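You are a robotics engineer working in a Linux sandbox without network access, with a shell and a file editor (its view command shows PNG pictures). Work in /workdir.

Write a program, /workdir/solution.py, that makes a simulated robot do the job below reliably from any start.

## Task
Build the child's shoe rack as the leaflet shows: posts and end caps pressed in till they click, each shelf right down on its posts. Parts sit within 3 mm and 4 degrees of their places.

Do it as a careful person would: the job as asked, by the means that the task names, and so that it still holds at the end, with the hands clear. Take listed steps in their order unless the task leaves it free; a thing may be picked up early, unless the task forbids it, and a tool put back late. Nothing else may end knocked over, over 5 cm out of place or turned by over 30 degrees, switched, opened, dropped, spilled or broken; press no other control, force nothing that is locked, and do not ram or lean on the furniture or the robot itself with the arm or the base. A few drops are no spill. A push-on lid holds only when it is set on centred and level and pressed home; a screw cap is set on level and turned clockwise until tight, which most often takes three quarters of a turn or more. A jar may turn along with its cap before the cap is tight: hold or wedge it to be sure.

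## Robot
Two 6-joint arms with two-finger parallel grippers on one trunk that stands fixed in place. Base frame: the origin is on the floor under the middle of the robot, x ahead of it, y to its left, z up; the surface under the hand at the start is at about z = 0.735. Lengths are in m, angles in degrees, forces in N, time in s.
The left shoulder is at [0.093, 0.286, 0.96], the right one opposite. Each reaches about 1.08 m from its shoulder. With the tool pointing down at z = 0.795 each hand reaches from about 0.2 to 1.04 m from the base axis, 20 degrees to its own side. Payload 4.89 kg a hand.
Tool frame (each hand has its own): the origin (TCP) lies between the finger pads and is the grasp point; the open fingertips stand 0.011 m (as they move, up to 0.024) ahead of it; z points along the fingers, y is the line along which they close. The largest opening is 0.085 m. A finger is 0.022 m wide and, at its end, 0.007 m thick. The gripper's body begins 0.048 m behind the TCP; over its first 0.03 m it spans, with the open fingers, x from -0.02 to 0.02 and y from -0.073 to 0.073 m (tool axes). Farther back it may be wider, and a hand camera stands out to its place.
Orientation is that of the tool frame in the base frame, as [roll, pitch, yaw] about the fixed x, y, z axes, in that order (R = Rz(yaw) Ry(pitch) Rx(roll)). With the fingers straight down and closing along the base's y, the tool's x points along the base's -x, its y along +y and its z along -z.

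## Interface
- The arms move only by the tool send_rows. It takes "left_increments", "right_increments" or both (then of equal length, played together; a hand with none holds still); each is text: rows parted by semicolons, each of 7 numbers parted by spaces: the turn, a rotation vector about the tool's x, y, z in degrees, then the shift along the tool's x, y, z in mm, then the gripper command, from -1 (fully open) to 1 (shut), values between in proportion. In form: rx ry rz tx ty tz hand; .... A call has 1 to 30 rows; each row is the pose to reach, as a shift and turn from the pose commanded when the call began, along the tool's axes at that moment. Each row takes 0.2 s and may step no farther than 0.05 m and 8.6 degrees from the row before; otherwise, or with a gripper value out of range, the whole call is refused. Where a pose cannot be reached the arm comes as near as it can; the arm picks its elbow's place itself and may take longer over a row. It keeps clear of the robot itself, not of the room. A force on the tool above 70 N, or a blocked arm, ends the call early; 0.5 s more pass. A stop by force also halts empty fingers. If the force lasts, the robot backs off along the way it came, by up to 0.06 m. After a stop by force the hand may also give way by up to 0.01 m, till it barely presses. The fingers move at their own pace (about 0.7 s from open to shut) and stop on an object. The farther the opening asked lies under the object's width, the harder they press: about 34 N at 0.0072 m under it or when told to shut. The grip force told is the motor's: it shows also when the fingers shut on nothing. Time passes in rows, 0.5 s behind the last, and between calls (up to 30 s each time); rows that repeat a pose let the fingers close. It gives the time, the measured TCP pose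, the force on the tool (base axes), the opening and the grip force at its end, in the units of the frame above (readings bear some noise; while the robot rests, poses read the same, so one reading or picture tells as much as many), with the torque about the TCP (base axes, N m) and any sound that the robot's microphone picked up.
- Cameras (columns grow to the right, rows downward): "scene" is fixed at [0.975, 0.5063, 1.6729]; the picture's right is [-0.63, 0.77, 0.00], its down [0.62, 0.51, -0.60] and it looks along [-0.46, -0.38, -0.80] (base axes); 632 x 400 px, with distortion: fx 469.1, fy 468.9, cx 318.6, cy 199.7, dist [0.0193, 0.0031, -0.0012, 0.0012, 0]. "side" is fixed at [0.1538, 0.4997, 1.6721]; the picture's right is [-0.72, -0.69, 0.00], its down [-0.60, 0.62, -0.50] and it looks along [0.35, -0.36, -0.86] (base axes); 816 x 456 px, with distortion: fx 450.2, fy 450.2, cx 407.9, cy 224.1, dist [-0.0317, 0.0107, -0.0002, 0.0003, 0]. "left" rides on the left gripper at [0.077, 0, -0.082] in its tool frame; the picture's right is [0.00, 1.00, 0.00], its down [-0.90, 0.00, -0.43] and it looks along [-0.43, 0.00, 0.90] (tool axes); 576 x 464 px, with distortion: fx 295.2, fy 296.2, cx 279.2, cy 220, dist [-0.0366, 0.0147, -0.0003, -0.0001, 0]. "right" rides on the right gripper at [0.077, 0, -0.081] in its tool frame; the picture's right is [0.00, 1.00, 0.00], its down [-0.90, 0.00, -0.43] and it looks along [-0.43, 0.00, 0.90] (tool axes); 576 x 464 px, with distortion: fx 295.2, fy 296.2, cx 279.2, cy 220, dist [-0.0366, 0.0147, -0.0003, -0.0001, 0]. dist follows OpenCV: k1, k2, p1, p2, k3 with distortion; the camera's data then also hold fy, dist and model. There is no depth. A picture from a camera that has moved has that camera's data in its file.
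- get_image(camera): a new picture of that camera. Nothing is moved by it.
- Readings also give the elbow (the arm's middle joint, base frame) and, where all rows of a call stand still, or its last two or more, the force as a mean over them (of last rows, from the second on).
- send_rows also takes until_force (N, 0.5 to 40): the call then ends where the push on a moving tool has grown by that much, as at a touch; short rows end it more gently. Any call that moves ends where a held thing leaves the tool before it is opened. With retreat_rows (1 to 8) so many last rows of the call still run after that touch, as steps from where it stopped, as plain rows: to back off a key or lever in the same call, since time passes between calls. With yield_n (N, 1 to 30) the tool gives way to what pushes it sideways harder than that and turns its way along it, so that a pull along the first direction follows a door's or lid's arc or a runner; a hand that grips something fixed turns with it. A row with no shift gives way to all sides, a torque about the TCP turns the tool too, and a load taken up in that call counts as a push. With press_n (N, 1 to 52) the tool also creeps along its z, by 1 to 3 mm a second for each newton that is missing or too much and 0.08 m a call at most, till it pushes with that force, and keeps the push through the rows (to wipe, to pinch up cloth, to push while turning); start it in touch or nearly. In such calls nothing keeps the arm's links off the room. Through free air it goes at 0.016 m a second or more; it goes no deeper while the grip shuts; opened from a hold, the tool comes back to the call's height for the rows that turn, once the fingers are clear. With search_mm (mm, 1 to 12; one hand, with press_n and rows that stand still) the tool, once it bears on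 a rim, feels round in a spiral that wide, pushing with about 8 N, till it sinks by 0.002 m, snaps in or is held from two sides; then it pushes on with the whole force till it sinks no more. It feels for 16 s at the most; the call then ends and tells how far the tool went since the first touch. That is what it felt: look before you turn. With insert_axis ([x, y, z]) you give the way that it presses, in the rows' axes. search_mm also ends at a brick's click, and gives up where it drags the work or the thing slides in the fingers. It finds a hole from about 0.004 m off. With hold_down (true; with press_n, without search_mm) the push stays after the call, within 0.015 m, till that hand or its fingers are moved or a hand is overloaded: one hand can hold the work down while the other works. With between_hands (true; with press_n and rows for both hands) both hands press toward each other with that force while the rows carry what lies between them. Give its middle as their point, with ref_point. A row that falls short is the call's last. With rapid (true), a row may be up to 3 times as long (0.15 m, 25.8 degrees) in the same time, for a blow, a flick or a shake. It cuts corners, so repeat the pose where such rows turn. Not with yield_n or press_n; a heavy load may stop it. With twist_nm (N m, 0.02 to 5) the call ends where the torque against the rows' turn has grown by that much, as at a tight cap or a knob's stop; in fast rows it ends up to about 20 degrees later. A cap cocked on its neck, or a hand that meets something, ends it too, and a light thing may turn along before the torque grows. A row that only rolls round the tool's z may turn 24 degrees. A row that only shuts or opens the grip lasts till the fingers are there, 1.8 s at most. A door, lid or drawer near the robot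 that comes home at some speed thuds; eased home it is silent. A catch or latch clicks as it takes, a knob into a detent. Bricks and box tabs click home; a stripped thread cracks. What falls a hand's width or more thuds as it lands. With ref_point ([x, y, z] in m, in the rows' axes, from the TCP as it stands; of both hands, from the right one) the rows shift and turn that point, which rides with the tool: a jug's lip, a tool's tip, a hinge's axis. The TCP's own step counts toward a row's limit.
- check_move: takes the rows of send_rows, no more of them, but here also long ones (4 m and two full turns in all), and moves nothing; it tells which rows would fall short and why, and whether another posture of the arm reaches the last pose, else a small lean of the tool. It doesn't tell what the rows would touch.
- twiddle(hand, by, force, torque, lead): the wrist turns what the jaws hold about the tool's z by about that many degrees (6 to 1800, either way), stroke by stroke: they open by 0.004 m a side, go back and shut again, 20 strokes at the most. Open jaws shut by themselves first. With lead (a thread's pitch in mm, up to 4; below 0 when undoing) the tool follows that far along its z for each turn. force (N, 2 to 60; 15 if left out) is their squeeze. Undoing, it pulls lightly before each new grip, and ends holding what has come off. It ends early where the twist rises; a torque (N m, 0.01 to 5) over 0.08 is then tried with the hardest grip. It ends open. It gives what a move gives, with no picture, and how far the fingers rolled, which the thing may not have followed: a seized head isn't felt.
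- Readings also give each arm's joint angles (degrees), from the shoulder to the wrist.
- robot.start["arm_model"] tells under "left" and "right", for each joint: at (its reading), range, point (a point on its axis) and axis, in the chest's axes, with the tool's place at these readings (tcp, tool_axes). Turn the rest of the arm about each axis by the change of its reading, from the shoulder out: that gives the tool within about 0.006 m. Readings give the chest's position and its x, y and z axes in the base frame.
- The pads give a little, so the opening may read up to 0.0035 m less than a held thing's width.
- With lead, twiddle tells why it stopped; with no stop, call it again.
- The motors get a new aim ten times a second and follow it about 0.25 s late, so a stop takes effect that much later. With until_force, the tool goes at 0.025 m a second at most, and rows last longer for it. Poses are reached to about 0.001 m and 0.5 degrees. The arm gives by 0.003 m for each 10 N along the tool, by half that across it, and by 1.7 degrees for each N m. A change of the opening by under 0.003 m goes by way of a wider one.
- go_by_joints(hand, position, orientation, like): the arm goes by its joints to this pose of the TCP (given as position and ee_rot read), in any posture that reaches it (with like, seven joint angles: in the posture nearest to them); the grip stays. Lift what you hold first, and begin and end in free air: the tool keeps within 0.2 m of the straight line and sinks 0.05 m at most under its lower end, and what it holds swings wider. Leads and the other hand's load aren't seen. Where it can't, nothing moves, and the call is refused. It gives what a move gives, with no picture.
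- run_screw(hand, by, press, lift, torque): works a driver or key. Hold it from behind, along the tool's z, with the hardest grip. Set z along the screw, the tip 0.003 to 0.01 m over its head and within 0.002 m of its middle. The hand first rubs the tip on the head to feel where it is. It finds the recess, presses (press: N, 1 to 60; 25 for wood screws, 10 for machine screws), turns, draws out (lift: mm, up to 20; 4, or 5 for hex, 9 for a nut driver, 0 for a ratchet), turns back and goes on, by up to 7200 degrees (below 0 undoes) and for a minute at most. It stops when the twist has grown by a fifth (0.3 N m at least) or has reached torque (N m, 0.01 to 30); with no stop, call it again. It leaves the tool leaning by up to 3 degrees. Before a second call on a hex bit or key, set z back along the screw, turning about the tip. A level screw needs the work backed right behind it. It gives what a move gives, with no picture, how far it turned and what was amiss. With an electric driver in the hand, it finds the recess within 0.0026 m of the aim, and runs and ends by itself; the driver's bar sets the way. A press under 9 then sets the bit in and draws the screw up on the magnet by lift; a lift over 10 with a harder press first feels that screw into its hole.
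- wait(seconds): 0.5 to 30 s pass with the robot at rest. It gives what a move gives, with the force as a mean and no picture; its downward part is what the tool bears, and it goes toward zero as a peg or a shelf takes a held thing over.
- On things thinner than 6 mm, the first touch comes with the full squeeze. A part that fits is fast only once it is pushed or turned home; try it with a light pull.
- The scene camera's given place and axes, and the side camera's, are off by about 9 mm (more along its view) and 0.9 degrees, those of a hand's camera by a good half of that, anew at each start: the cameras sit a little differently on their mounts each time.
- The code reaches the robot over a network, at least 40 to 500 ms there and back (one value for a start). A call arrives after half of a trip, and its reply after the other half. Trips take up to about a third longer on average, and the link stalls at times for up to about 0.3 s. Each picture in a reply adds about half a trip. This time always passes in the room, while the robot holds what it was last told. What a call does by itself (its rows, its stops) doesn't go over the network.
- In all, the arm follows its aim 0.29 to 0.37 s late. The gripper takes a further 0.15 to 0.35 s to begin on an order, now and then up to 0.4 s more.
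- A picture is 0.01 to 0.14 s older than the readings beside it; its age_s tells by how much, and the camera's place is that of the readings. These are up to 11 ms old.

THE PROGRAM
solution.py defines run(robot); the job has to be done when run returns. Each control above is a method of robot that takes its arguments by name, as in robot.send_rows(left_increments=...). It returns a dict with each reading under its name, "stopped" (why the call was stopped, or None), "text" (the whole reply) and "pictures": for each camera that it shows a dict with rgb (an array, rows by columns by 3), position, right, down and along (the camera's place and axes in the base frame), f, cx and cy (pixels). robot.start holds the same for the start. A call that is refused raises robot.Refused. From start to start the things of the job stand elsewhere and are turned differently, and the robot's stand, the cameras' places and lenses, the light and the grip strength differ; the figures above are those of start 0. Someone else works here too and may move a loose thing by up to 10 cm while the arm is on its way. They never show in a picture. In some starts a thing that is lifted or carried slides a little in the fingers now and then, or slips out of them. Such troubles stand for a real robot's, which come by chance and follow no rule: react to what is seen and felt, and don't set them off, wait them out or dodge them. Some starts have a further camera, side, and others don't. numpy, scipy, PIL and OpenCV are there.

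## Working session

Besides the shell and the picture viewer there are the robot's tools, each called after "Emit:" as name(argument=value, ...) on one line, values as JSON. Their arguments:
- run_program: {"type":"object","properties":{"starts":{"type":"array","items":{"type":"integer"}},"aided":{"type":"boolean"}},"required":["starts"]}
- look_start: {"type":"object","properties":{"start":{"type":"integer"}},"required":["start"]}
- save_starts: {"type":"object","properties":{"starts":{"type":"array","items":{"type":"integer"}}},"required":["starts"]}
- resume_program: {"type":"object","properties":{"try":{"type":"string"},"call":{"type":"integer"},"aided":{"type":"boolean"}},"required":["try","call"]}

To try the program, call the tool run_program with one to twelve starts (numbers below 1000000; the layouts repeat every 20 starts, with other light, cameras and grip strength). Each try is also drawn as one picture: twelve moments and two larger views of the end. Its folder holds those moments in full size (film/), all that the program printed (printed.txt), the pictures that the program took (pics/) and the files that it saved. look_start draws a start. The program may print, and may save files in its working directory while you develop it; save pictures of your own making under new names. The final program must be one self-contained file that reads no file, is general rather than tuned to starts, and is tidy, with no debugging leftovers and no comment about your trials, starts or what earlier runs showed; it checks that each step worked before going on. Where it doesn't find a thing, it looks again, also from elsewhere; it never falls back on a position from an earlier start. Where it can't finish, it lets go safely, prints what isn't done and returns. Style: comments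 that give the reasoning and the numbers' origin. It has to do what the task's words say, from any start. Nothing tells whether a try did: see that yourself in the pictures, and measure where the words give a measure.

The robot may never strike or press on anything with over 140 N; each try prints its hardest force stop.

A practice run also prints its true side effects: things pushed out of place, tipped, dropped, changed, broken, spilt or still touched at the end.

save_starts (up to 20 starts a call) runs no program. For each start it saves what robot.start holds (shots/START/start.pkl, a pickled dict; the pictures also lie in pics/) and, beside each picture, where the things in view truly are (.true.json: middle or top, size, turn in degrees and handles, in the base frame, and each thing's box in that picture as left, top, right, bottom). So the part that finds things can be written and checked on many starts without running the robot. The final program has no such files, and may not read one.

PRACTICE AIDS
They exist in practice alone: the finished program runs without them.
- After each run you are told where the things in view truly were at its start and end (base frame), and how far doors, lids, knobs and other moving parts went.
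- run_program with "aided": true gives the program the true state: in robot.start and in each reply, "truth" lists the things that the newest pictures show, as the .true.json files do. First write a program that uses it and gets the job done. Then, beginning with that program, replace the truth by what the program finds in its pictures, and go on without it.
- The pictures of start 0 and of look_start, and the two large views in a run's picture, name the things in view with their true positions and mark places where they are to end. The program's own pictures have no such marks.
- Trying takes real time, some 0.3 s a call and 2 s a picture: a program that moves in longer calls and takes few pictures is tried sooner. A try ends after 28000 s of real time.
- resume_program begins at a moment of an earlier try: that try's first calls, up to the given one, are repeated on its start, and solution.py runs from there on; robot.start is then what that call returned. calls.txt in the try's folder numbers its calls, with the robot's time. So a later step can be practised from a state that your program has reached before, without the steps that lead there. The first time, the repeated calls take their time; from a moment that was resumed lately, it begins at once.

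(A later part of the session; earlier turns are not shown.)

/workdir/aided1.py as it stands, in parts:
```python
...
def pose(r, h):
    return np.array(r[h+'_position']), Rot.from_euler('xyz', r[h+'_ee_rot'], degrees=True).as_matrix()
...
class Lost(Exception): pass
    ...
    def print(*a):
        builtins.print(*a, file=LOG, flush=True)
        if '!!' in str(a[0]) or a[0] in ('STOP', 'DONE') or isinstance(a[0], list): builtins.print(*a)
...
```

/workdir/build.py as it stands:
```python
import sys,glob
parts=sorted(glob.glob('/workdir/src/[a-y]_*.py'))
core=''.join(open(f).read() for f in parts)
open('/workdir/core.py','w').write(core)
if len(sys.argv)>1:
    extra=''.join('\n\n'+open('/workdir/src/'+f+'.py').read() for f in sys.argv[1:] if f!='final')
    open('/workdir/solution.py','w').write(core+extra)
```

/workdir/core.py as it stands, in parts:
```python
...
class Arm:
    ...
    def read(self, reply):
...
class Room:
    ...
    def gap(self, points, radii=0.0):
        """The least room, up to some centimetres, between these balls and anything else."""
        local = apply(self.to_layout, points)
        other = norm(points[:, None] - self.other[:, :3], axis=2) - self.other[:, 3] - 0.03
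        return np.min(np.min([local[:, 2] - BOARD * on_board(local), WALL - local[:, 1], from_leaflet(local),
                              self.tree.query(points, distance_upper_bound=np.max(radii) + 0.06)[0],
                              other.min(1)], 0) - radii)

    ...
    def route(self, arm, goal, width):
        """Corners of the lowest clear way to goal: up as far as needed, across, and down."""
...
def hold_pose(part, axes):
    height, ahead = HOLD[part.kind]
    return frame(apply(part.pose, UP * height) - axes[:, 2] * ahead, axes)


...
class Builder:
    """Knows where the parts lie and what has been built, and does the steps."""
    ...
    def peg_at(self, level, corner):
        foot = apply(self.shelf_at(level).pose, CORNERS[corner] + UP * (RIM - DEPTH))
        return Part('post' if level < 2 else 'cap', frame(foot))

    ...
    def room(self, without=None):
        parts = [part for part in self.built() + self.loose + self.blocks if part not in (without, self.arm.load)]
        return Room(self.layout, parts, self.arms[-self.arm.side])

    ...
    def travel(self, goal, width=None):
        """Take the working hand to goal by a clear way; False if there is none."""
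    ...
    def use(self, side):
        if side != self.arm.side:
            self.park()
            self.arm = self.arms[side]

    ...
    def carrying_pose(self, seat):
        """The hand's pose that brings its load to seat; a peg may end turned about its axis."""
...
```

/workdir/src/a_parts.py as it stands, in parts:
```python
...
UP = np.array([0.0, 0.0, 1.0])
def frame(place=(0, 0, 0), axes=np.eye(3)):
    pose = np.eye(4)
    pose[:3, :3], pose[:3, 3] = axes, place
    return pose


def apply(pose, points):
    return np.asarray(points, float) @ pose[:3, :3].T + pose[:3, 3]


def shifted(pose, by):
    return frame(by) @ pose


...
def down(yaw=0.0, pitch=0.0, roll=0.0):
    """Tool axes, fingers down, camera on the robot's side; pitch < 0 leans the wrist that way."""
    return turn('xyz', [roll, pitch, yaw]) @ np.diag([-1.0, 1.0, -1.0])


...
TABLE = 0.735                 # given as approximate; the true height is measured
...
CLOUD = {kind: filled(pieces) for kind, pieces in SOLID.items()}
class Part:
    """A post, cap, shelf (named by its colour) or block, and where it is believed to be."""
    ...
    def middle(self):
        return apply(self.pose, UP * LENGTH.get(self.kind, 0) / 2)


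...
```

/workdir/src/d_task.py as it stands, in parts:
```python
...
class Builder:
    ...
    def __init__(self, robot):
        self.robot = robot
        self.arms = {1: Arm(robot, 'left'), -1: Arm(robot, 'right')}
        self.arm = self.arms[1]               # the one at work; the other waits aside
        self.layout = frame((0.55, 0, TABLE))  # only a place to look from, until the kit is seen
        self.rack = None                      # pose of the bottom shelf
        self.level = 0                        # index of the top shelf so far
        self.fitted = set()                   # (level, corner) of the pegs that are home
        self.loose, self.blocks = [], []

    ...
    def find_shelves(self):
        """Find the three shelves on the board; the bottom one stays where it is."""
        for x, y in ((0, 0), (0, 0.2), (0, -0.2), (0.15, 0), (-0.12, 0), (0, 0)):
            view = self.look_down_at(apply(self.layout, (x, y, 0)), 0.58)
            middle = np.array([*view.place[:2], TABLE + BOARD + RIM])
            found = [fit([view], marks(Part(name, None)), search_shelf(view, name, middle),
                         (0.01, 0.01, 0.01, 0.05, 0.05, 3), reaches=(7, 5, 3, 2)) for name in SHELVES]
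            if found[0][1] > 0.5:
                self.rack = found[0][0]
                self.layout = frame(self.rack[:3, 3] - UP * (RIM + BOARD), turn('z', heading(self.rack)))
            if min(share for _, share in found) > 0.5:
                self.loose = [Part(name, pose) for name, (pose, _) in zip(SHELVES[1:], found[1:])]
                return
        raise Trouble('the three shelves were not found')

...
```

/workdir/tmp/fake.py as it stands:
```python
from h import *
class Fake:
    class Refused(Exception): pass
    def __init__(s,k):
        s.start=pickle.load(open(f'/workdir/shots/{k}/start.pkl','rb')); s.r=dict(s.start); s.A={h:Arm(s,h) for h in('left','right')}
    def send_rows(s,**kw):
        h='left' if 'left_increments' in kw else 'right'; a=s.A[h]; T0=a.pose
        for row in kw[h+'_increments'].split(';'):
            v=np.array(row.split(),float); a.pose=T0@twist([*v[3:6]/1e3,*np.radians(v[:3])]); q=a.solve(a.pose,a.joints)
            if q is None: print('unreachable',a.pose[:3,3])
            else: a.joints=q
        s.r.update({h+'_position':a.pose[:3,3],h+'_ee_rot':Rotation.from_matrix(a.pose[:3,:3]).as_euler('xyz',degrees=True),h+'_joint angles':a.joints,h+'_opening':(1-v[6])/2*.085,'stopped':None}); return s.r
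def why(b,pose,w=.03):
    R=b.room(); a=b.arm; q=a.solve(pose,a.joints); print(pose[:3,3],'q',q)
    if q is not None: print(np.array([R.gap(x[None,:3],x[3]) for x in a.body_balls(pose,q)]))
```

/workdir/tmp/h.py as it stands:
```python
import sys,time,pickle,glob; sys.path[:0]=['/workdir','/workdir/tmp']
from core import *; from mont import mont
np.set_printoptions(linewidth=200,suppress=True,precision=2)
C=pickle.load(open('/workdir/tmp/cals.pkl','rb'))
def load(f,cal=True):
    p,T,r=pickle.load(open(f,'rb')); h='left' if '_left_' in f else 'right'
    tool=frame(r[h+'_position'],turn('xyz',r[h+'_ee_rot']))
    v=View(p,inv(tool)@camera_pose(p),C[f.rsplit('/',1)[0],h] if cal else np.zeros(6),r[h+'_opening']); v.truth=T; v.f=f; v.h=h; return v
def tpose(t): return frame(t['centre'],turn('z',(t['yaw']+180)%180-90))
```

```bash
cd /workdir && python3 - <<'E'
import pickle,json,glob,numpy as np
np.set_printoptions(precision=3,suppress=True)
for k in range(20):
    s=pickle.load(open(f'shots/{k}/start.pkl','rb'))
    T=[]
    for f in glob.glob(f'shots/{k}/pics/*.true.json'):
        j=json.load(open(f)); T+=j if isinstance(j,list) else j.get('things',j.get('truth'))
    b=[t for t in T if 'blue' in t['name']][0]; c=np.array(b['centre'])
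    print(k,c,b['yaw'],np.array(s['left_position'])-c,np.array(s['right_position'])-c,s['left_ee_rot'],s['chest position'])
E
```

```text
0 [0.602 0.092 0.761] -90.0 [0.036 0.333 0.267] [ 0.052 -0.244  0.267] [180.0, 0.0, -180.0] [0.0, -0.0002, 0.9601]
1 [0.502 0.042 0.761] -90.0 [0.025 0.329 0.285] [ 0.051 -0.132  0.299] [-180.0, 0.0, 180.0] [-0.0, 0.0001, 0.96]
2 [ 0.602 -0.008  0.761] -90.0 [0.021 0.293 0.333] [-0.011 -0.156  0.306] [180.0, 0.0, -180.0] [-0.0001, -0.0001, 0.9598]
3 [0.603 0.048 0.761] -89.0 [-0.05   0.229  0.274] [ 0.04  -0.168  0.254] [-180.0, 0.0, 180.0] [0.0, -0.0002, 0.9601]
4 [0.594 0.053 0.761] 87.0 [-0.087  0.323  0.328] [-0.039 -0.136  0.303] [180.0, 0.0, -180.0] [-0.0002, 0.0, 0.96]
5 [ 0.652 -0.008  0.761] -90.0 [0.002 0.276 0.24 ] [ 0.014 -0.256  0.314] [180.0, 0.0, -180.0] [0.0, -0.0, 0.96]
6 [0.552 0.087 0.761] -91.0 [0.004 0.251 0.267] [ 0.001 -0.18   0.296] [180.0, 0.0, 180.0] [-0.0, 0.0, 0.9601]
7 [0.602 0.042 0.761] -90.0 [-0.094  0.285  0.339] [ 0.041 -0.202  0.292] [-180.0, 0.0, 180.0] [-0.0001, -0.0, 0.9601]
8 [0.501 0.036 0.761] -90.0 [0.018 0.334 0.255] [ 0.046 -0.16   0.239] [180.0, 0.0, 180.0] [0.0002, -0.0, 0.9599]
9 [ 0.502 -0.008  0.761] -90.0 [0.012 0.232 0.312] [ 0.142 -0.178  0.28 ] [-180.0, 0.0, -180.0] [0.0001, 0.0001, 0.96]
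10 [ 0.452 -0.004  0.761] -90.0 [0.096 0.36  0.266] [ 0.102 -0.23   0.269] [180.0, 0.0, 180.0] [-0.0003, 0.0001, 0.9599]
11 [0.452 0.042 0.761] -90.0 [0.12  0.291 0.284] [ 0.101 -0.131  0.26 ] [-180.0, 0.0, 180.0] [-0.0001, 0.0001, 0.9601]
12 [ 0.552 -0.008  0.761] -90.0 [0.01  0.336 0.333] [-0.032 -0.2    0.27 ] [-180.0, 0.0, -180.0] [0.0002, 0.0001, 0.96]
13 [ 0.552 -0.008  0.761] -90.0 [0.026 0.358 0.26 ] [ 0.048 -0.148  0.242] [-180.0, 0.0, 180.0] [0.0, 0.0001, 0.96]
14 [0.607 0.047 0.761] -89.0 [-0.104  0.315  0.243] [-0.074 -0.221  0.322] [-180.0, 0.0, 180.0] [0.0001, -0.0001, 0.9603]
15 [0.652 0.092 0.761] -90.0 [-0.124  0.285  0.268] [-0.061 -0.239  0.244] [-180.0, 0.0, -180.0] [-0.0001, -0.0001, 0.9601]
16 [ 0.502 -0.008  0.761] -90.0 [0.086 0.363 0.247] [ 0.044 -0.118  0.308] [-180.0, 0.0, 180.0] [-0.0001, -0.0, 0.96]
17 [ 0.652 -0.008  0.761] -90.0 [-0.087  0.345  0.323] [-0.109 -0.133  0.291] [180.0, 0.0, -180.0] [-0.0, 0.0, 0.96]
18 [ 0.602 -0.008  0.761] -90.0 [-0.007  0.269  0.244] [-0.    -0.167  0.318] [180.0, 0.0, 180.0] [0.0, -0.0001, 0.9598]
19 [ 0.502 -0.014  0.761] -90.0 [0.062 0.322 0.248] [ 0.2   -0.288  0.262] [-180.0, 0.0, 180.0] [0.0, -0.0, 0.9601]
```

```bash
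cd /workdir && python3 - <<'E'
s=open('src/d_task.py').read()
s=s.replace("""        self.layout = frame((0.55, 0, TABLE))  # only a place to look from, until the kit is seen
""","""        # Until the kit has been seen, the table between the hands is the place to look at.
        self.layout = frame((*(self.arms[1].pose + self.arms[-1].pose)[:2, 3] / 2, TABLE))
""")
s=s.replace("((0, 0), (0, 0.2), (0, -0.2), (0.15, 0), (-0.12, 0), (0, 0))","((0, 0), (0, 0), (0, 0.2), (0, -0.2), (0.15, 0), (-0.12, 0))")
open('src/d_task.py','w').write(s)
E
python3 build.py z_dev
```

```text
(no output)
```

Emit:
run_program(starts=[0], aided=true)

```text
start 0: the program ran to its end; ended at 204 s after 150 calls; force stops 0; side effects: rack mid post2 is still touched; picture: runs/014_start0/film.png
truly, at the start (base frame, m): blue rack shelf middle [0.602, 0.092, 0.761], turned -90.0 degrees; yellow rack shelf middle [0.497, 0.395, 0.761], turned -90.0 degrees; red rack shelf middle [0.497, -0.211, 0.761], turned -90.0 degrees; steel post middle [0.675, 0.455, 0.817], turned -90.0 degrees; steel post middle [0.675, 0.403, 0.817], turned -90.0 degrees; steel post middle [0.675, 0.351, 0.817], turned -90.0 degrees; steel post middle [0.675, 0.299, 0.817], turned -90.0 degrees; steel post middle [0.675, -0.115, 0.817], turned -90.0 degrees; steel post middle [0.675, -0.167, 0.817], turned -90.0 degrees; steel post middle [0.675, -0.219, 0.817], turned -90.0 degrees; steel post middle [0.675, -0.271, 0.817], turned -90.0 degrees; end cap middle [0.447, 0.216, 0.758], turned -47.0 degrees; end cap middle [0.427, 0.122, 0.758], turned -90.0 degrees; end cap middle [0.427, 0.062, 0.758], turned -90.0 degrees; end cap middle [0.427, 0.002, 0.758], turned -90.0 degrees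; post block middle [0.675, -0.193, 0.754], turned -90.0 degrees
truly, at the end (base frame, m): blue rack shelf middle [0.601, 0.092, 0.761], turned -90.0 degrees; yellow rack shelf middle [0.601, 0.091, 0.905], turned -90.0 degrees; red rack shelf middle [0.497, -0.211, 0.761], turned -90.0 degrees; steel post middle [0.505, 0.213, 0.833], turned -90.0 degrees; steel post middle [0.675, 0.403, 0.817], turned -90.0 degrees; steel post middle [0.697, 0.213, 0.833], turned -90.0 degrees; steel post middle [0.675, 0.299, 0.817], turned -90.0 degrees; steel post middle [0.698, -0.029, 0.833], turned -90.0 degrees; steel post middle [0.506, -0.029, 0.833], turned -90.0 degrees; steel post middle [0.675, -0.219, 0.848], turned -90.0 degrees; steel post middle [0.675, -0.271, 0.817], turned -90.0 degrees; end cap middle [0.447, 0.216, 0.758], turned -47.0 degrees; end cap middle [0.427, 0.122, 0.758], turned -90.0 degrees; end cap middle [0.427, 0.062, 0.758], turned -90.0 degrees; end cap middle [0.427, 0.002, 0.758], turned -90.0 degrees; post block middle [0.675, -0.193, 0.754], turned -90.0 degrees
Not done: there is no clear way for the post
150:there is no clear way for the post
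```

```bash
cd /workdir && cut -c1-170 $(ls -d runs/* | tail -1)/log.txt | head -120
```

```text
  22.0 #15 cal [ 7.2  4.5 -0.1] [-2.6  0.4 -2.8] z 0.6 [0.77, 0.85, 0.95, 0.79, 0.9, 0.83, 0.93, 0.87, 0.66, 0.89, 0.85, 0.84]
  42.2 #30 cal [-3.9 -1.6 -5.4] [ 0.8 -2.   0.8] z 0.3 [0.91, 0.84, 0.97, 0.87, 0.94, 0.86, 0.93, 0.95, 0.83, 0.59, 0.9, 0.74, 0.87]
  47.3 #34    blue [601.9  92.4 762.3] yaw 0.1 tilt 0.0 vs truth [-0.1  0.4  1.3] tilt 0
  47.3 #34    yellow [497.  396.2 760.6] yaw -0.0 tilt 0.0 vs truth [-0.   1.2 -0.4] tilt 0
  47.3 #34    red [ 497.4 -210.8  762.2] yaw 0.0 tilt 0.0 vs truth [0.4 0.2 1.2] tilt 0
  47.3 #34    post [674.8 350.4 818.6] yaw 0.0 tilt 0.0 vs truth [-0.2 -0.6  1.6] tilt 0
  47.3 #34    post [ 676.  -270.3  817.4] yaw 0.0 tilt 0.0 vs truth [1.  0.7 0.4] tilt 0
  47.3 #34    post [674.6 454.6 817.4] yaw 0.0 tilt 0.0 vs truth [-0.4 -0.4  0.4] tilt 0
  47.3 #34    post [ 675.7 -166.3  818.1] yaw 0.0 tilt 0.0 vs truth [0.7 0.7 1.1] tilt 0
  47.3 #34    post [ 676.3 -218.8  816.8] yaw 0.0 tilt 0.0 vs truth [ 1.3  0.2 -0.2] tilt 0
  47.3 #34    post [ 675.9 -114.5  817.8] yaw -0.0 tilt 0.0 vs truth [0.9 0.5 0.8] tilt 0
  47.3 #34    cap [446.9 215.1 760.4] yaw 0.0 tilt 0.0 vs truth [-0.1 -0.9  2.4] tilt 0
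  47.3 #34    cap [427.1   1.4 760.1] yaw 0.0 tilt 0.0 vs truth [ 0.1 -0.6  2.1] tilt 0
  47.3 #34    cap [427.3  61.3 760.3] yaw 0.0 tilt 0.0 vs truth [ 0.3 -0.7  2.3] tilt 0
  47.3 #34    cap [427.1 121.2 760.1] yaw -0.0 tilt 0.0 vs truth [ 0.1 -0.8  2.1] tilt 0
  47.3 #34    block [674.7 402.5 744. ] yaw 0.1 tilt 0.7 vs truth [ -0.3 595.5 -10. ] tilt 0
  47.3 #34    block [ 676.  -192.5  743.5] yaw 0.0 tilt 0.2 vs truth [  1.    0.5 -10.5] tilt 0
  47.3 #34 == fit_peg level 0 0
  47.3 #34   axes [0. 0. 0.]
  50.7 #36   locate p15 1.00 post [ 675.5 -114.2  817.9] yaw -0.0 tilt 0.0 vs truth [0.5 0.8 0.9] tilt 0
  57.1 #42   settle 6 miss 0.6
  57.1 #43   locate p16 1.00 post [ 675.  -114.1  817.8] yaw -0.0 tilt 0.0 vs truth [0.  0.9 0.8] tilt 0
  62.7 #47   held p17 0.82 d [0.1 0.1 0.3] post [ 675.5 -113.3  847.4] yaw 0.0 tilt 0.4 vs truth [0.5 0.7 0.4] tilt 0 
  65.2 #49   held p18 0.90 d [-0.2  0.1 -0.2] post [717.1 -29.4 879.5] yaw 0.0 tilt 0.3 vs truth [0.1 0.6 0.5] tilt 0 
  65.2 #49   rack p18 0.95 d [ 0.1  0.1 -0.3] blue [602.   92.5 762. ] yaw 0.0 tilt 0.0 vs truth [0.  0.5 1. ] tilt 0
  68.0 #51   settle 2 miss 0.3
  68.0 #52   held p19 0.94 d [0.  0.1 0.8] post [698.6 -28.1 853.5] yaw 0.0 tilt 0.5 vs truth [0.6 0.9 0.5] tilt 0 
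  71.1 #53     r [698.7 -29.3 889.1] [-0.7, -0.8, 0.8] 0.0188 10 stopped in row snap
  71.1 #53   push short -0.8 snap 
  74.3 #55 == fit_peg level 0 1
  74.3 #55   axes [0. 0. 0.]
  76.3 #57   locate p20 0.98 post [ 675.2 -166.2  818.1] yaw 0.0 tilt 0.0 vs truth [0.2 0.8 1.1] tilt 0
  80.6 #61   settle 4 miss 0.5
  80.6 #62   locate p21 1.00 post [ 675.1 -166.4  818. ] yaw 0.0 tilt 0.0 vs truth [0.1 0.6 1. ] tilt 0
  86.2 #66   held p22 0.88 d [ 0.2 -0.1  0.3] post [ 674.3 -165.2  846.4] yaw -0.0 tilt 0.5 vs truth [0.3 0.8 0.4] tilt 0 
  89.9 #68   held p23 0.90 d [0.  0.1 0.3] post [526.8 -28.2 877.7] yaw -0.1 tilt 0.3 vs truth [0.8 0.8 0.7] tilt 0 
  89.9 #68   rack p23 0.95 d [-0.2  0.3 -0.1] blue [601.8  92.8 761.8] yaw 0.1 tilt 0.0 vs truth [-0.2  0.8  0.8] tilt 0
  92.8 #70   settle 2 miss 0.3
  92.8 #71   held p24 0.96 d [-0.2  0.   0.3] post [506.  -28.3 853.6] yaw -0.1 tilt 0.3 vs truth [ 1.   0.7 -0.4] tilt 0 
  95.7 #72     r [505.4 -29.9 889.3] [1.2, 0.4, 0.4] 0.0191 10 stopped in row snap
  95.7 #72   push short -0.8 snap 
  98.5 #74 == fit_peg level 0 2
 101.3 #75   axes [0. 0. 0.]
 104.1 #77   locate p25 1.00 post [675.1 351.3 818.7] yaw 0.0 tilt 0.0 vs truth [0.1 0.3 1.7] tilt 0
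 108.6 #81   settle 4 miss 0.2
 108.6 #82   locate p26 0.94 post [674.7 351.1 818.5] yaw 0.0 tilt 0.0 vs truth [-0.3  0.1  1.5] tilt 0
 114.0 #86   held p27 0.88 d [ 2.6 -0.2  0.9] post [672.1 352.1 847.8] yaw -0.0 tilt 1.4 vs truth [-0.9  0.1  0.8] tilt 0 
 117.2 #88   held p28 0.83 d [-3.1 -0.  -0.2] post [721.  212.6 878.9] yaw 0.0 tilt 1.5 vs truth [ 0.  -0.4  0.9] tilt 1 
 117.2 #88   rack p28 0.87 d [-0.1 -2.   0.4] blue [601.7  90.8 762.3] yaw 0.2 tilt 0.0 vs truth [ 0.7 -0.2  1.3] tilt 0
 124.0 #94   settle 6 miss 0.7
 124.0 #95   held p29 0.79 d [0.3 0.2 0.1] post [697.1 212.7 854.9] yaw 0.0 tilt 0.2 vs truth [ 0.1 -0.3  0.9] tilt 0 
 127.0 #96     l [697.9 212.4 889.3] [-1.0, 0.5, 0.5] 0.0188 10 stopped in row snap
 127.0 #96   push short -0.6 snap 
 129.8 #98 == fit_peg level 0 3
 129.8 #98   axes [0. 0. 0.]
 132.7 #100   locate p30 0.98 post [675.3 455.1 817.5] yaw -0.0 tilt 0.0 vs truth [0.3 0.1 0.5] tilt 0
 134.1 #101   settle 1 miss 0.2
 134.1 #102   locate p31 0.98 post [675.4 455.1 817.6] yaw -0.0 tilt 0.0 vs truth [0.4 0.1 0.6] tilt 0
 139.8 #106   held p32 0.75 d [4.2 0.2 0.9] post [673.5 455.3 846.5] yaw 0.0 tilt 2.2 vs truth [-0.5  0.3 -0.5] tilt 0 
 144.4 #108   held p33 0.78 d [-4.  -0.1 -0.4] post [527.4 211.1 879.2] yaw 0.1 tilt 1.8 vs truth [0.4 0.1 0.2] tilt 2 
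 144.4 #108   rack p33 0.88 d [0.5 0.4 0. ] blue [602.2  91.2 762.3] yaw -0.0 tilt 0.0 vs truth [ 0.2 -0.8  1.3] tilt 0
 147.2 #110   settle 2 miss 0.2
 147.2 #111   held p34 0.76 d [ 0.1 -0.   0.3] post [505.6 212.2 854.3] yaw 0.1 tilt 0.4 vs truth [ 0.6  0.2 -0.7] tilt 1 
 150.2 #112     l [503.2 212.4 889. ] [1.1, 1.1, 1.7] 0.0189 10 stopped in row snap
 150.2 #112   push short -1.2 snap 
 152.9 #114 == fit_shelf level 0 4
 155.0 #116   rack p35 0.94 d [-0.7 -0.2  0.3] blue [601.5  91.  762.6] yaw 0.2 tilt 0.0 vs truth [ 0.5 -1.   1.6] tilt 0
 157.8 #118   axes [0.  0.  0.1]
 160.4 #120   locate p37 0.88 yellow [497.3 395.  761.5] yaw 0.1 tilt 0.0 vs truth [ 0.3 -0.   0.5] tilt 0
 162.6 #122   settle 2 miss 0.5
 162.6 #123   locate p38 0.89 yellow [497.7 394.8 761.6] yaw 0.1 tilt 0.0 vs truth [ 0.7 -0.2  0.6] tilt 0
 168.0 #127   held p39 0.83 d [ 0.5  0.3 -0.2] yellow [497.7 394.1 791.9] yaw -0.0 tilt 0.1 vs truth [0.7 0.1 0.9] tilt 0 
 174.2 #129   held p40 0.83 d [-0.4  0.2  0. ] yellow [603.1  92.  950.7] yaw 0.0 tilt 0.1 vs truth [0.1 0.  0.7] tilt 0 
 174.2 #129   rack p40 0.86 d [-0.2  0.1 -0.5] blue [601.3  91.1 762.2] yaw 0.2 tilt 0.0 vs truth [ 0.3 -0.9  1.2] tilt 0
 176.9 #131   settle 2 miss 0.5
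 176.9 #132   held p41 0.85 d [-0.2 -0.  -0. ] yellow [601.7  90.7 926.4] yaw 0.0 tilt 0.2 vs truth [ 0.7 -0.3  0.4] tilt 0 
 180.0 #133     l [602.   91.3 917.2] [0.3, 0.7, -0.4] 0.0175 10 stopped in row 
 181.4 #134     l [601.9  91.3 917.2] [-0.1, -0.3, 1.3] 0.0175 13 stopped in row 
 183.0 #135     l [601.9  91.3 917.2] [0.2, 1.0, 1.3] 0.0175 16 stopped in row 
 184.6 #136     l [602.   91.3 917.2] [-0.2, 0.7, 1.0] 0.0175 19 stopped in row 
 184.6 #136   push short -0.5  
 189.7 #140 == fit_peg level 1 4
 192.9 #141   axes [0. 0. 0.]
 195.6 #143   locate p43 1.00 post [ 675.9 -218.2  817. ] yaw -0.0 tilt 0.0 vs truth [0.9 0.8 0. ] tilt 0
 197.8 #145   settle 2 miss 0.3
 197.8 #146   locate p44 0.98 post [ 675.6 -218.5  817.1] yaw -0.0 tilt 0.0 vs truth [0.6 0.5 0.1] tilt 0
 203.3 #150   held p45 0.83 d [ 1.9 -0.2 -0.5] post [ 675.7 -218.3  848.8] yaw -0.0 tilt 0.8 vs truth [0.7 0.7 0.8] tilt 0 
 203.3 #150 !! insert: there is no clear way for the post (pic 45, share 0.83)
 203.3 #150 end cpu 9
```

```bash
cd /workdir && cat >> tmp/fake.py <<'E'
def unplain(v):
    if isinstance(v, tuple) and len(v) and isinstance(v[0], str) and v[0] == 'PART': return Part(v[1], v[2])
    return [unplain(x) for x in v] if isinstance(v, list) else v
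def restore(f,k=0):
    F=Fake(k); b=Builder(F); d,side,A=pickle.load(open(f,'rb')); b.__dict__.update({k:unplain(v) for k,v in d.items()}); b.arm=b.arms[side]
    for s,a in A.items():
        b.arms[s].__dict__.update({k:unplain(v) for k,v in a.items()}); F.A[a['name']].__dict__.update({k:unplain(v) for k,v in a.items()})
    return b
E
cat > tmp/t8.py <<'E'
from fake import *
b=restore('runs/014_start0/s140.pkl'); b.use(-1); print(b.arms[1].pose[:3,3])
p=[p for p in b.loose if p.kind=='post' and abs(p.middle[1]+.218)<.01][0]
b.travel(shifted(hold_pose(p,down()),UP*.03),.02); a=b.arm; a.load=p; a.grip=inv(hold_pose(p,down()))@p.pose
g=shifted(b.carrying_pose(b.peg_at(1,0).pose),(0.02,0,.044)); why(b,g); print(b.room().route(a,g,.02)); print(b.room().gap(apply(g@a.grip,CLOUD['post'])))
E
python3 tmp/t8.py
```

```text
[0.5  0.44 1.19]
[ 0.72 -0.03  1.08] q [20.59 37.98  0.   48.44 86.43 90.   20.59]
[0.5  0.49 0.43 0.36 0.3  0.25 0.27 0.25 0.24 0.24 0.14 0.16 0.18 0.21 0.23 0.22 0.13]
[array([[-1.  ,  0.  ,  0.  ,  0.68],
       [ 0.  ,  1.  , -0.  , -0.22],
       [-0.  , -0.  , -1.  ,  0.96],
       [ 0.  ,  0.  ,  0.  ,  1.  ]]), array([[-1.  ,  0.  , -0.  ,  0.72],
       [ 0.  ,  1.  , -0.  , -0.03],
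       [ 0.  , -0.  , -1.  ,  1.08],
       [ 0.  ,  0.  ,  0.  ,  1.  ]])]
0.02800437607525868
```

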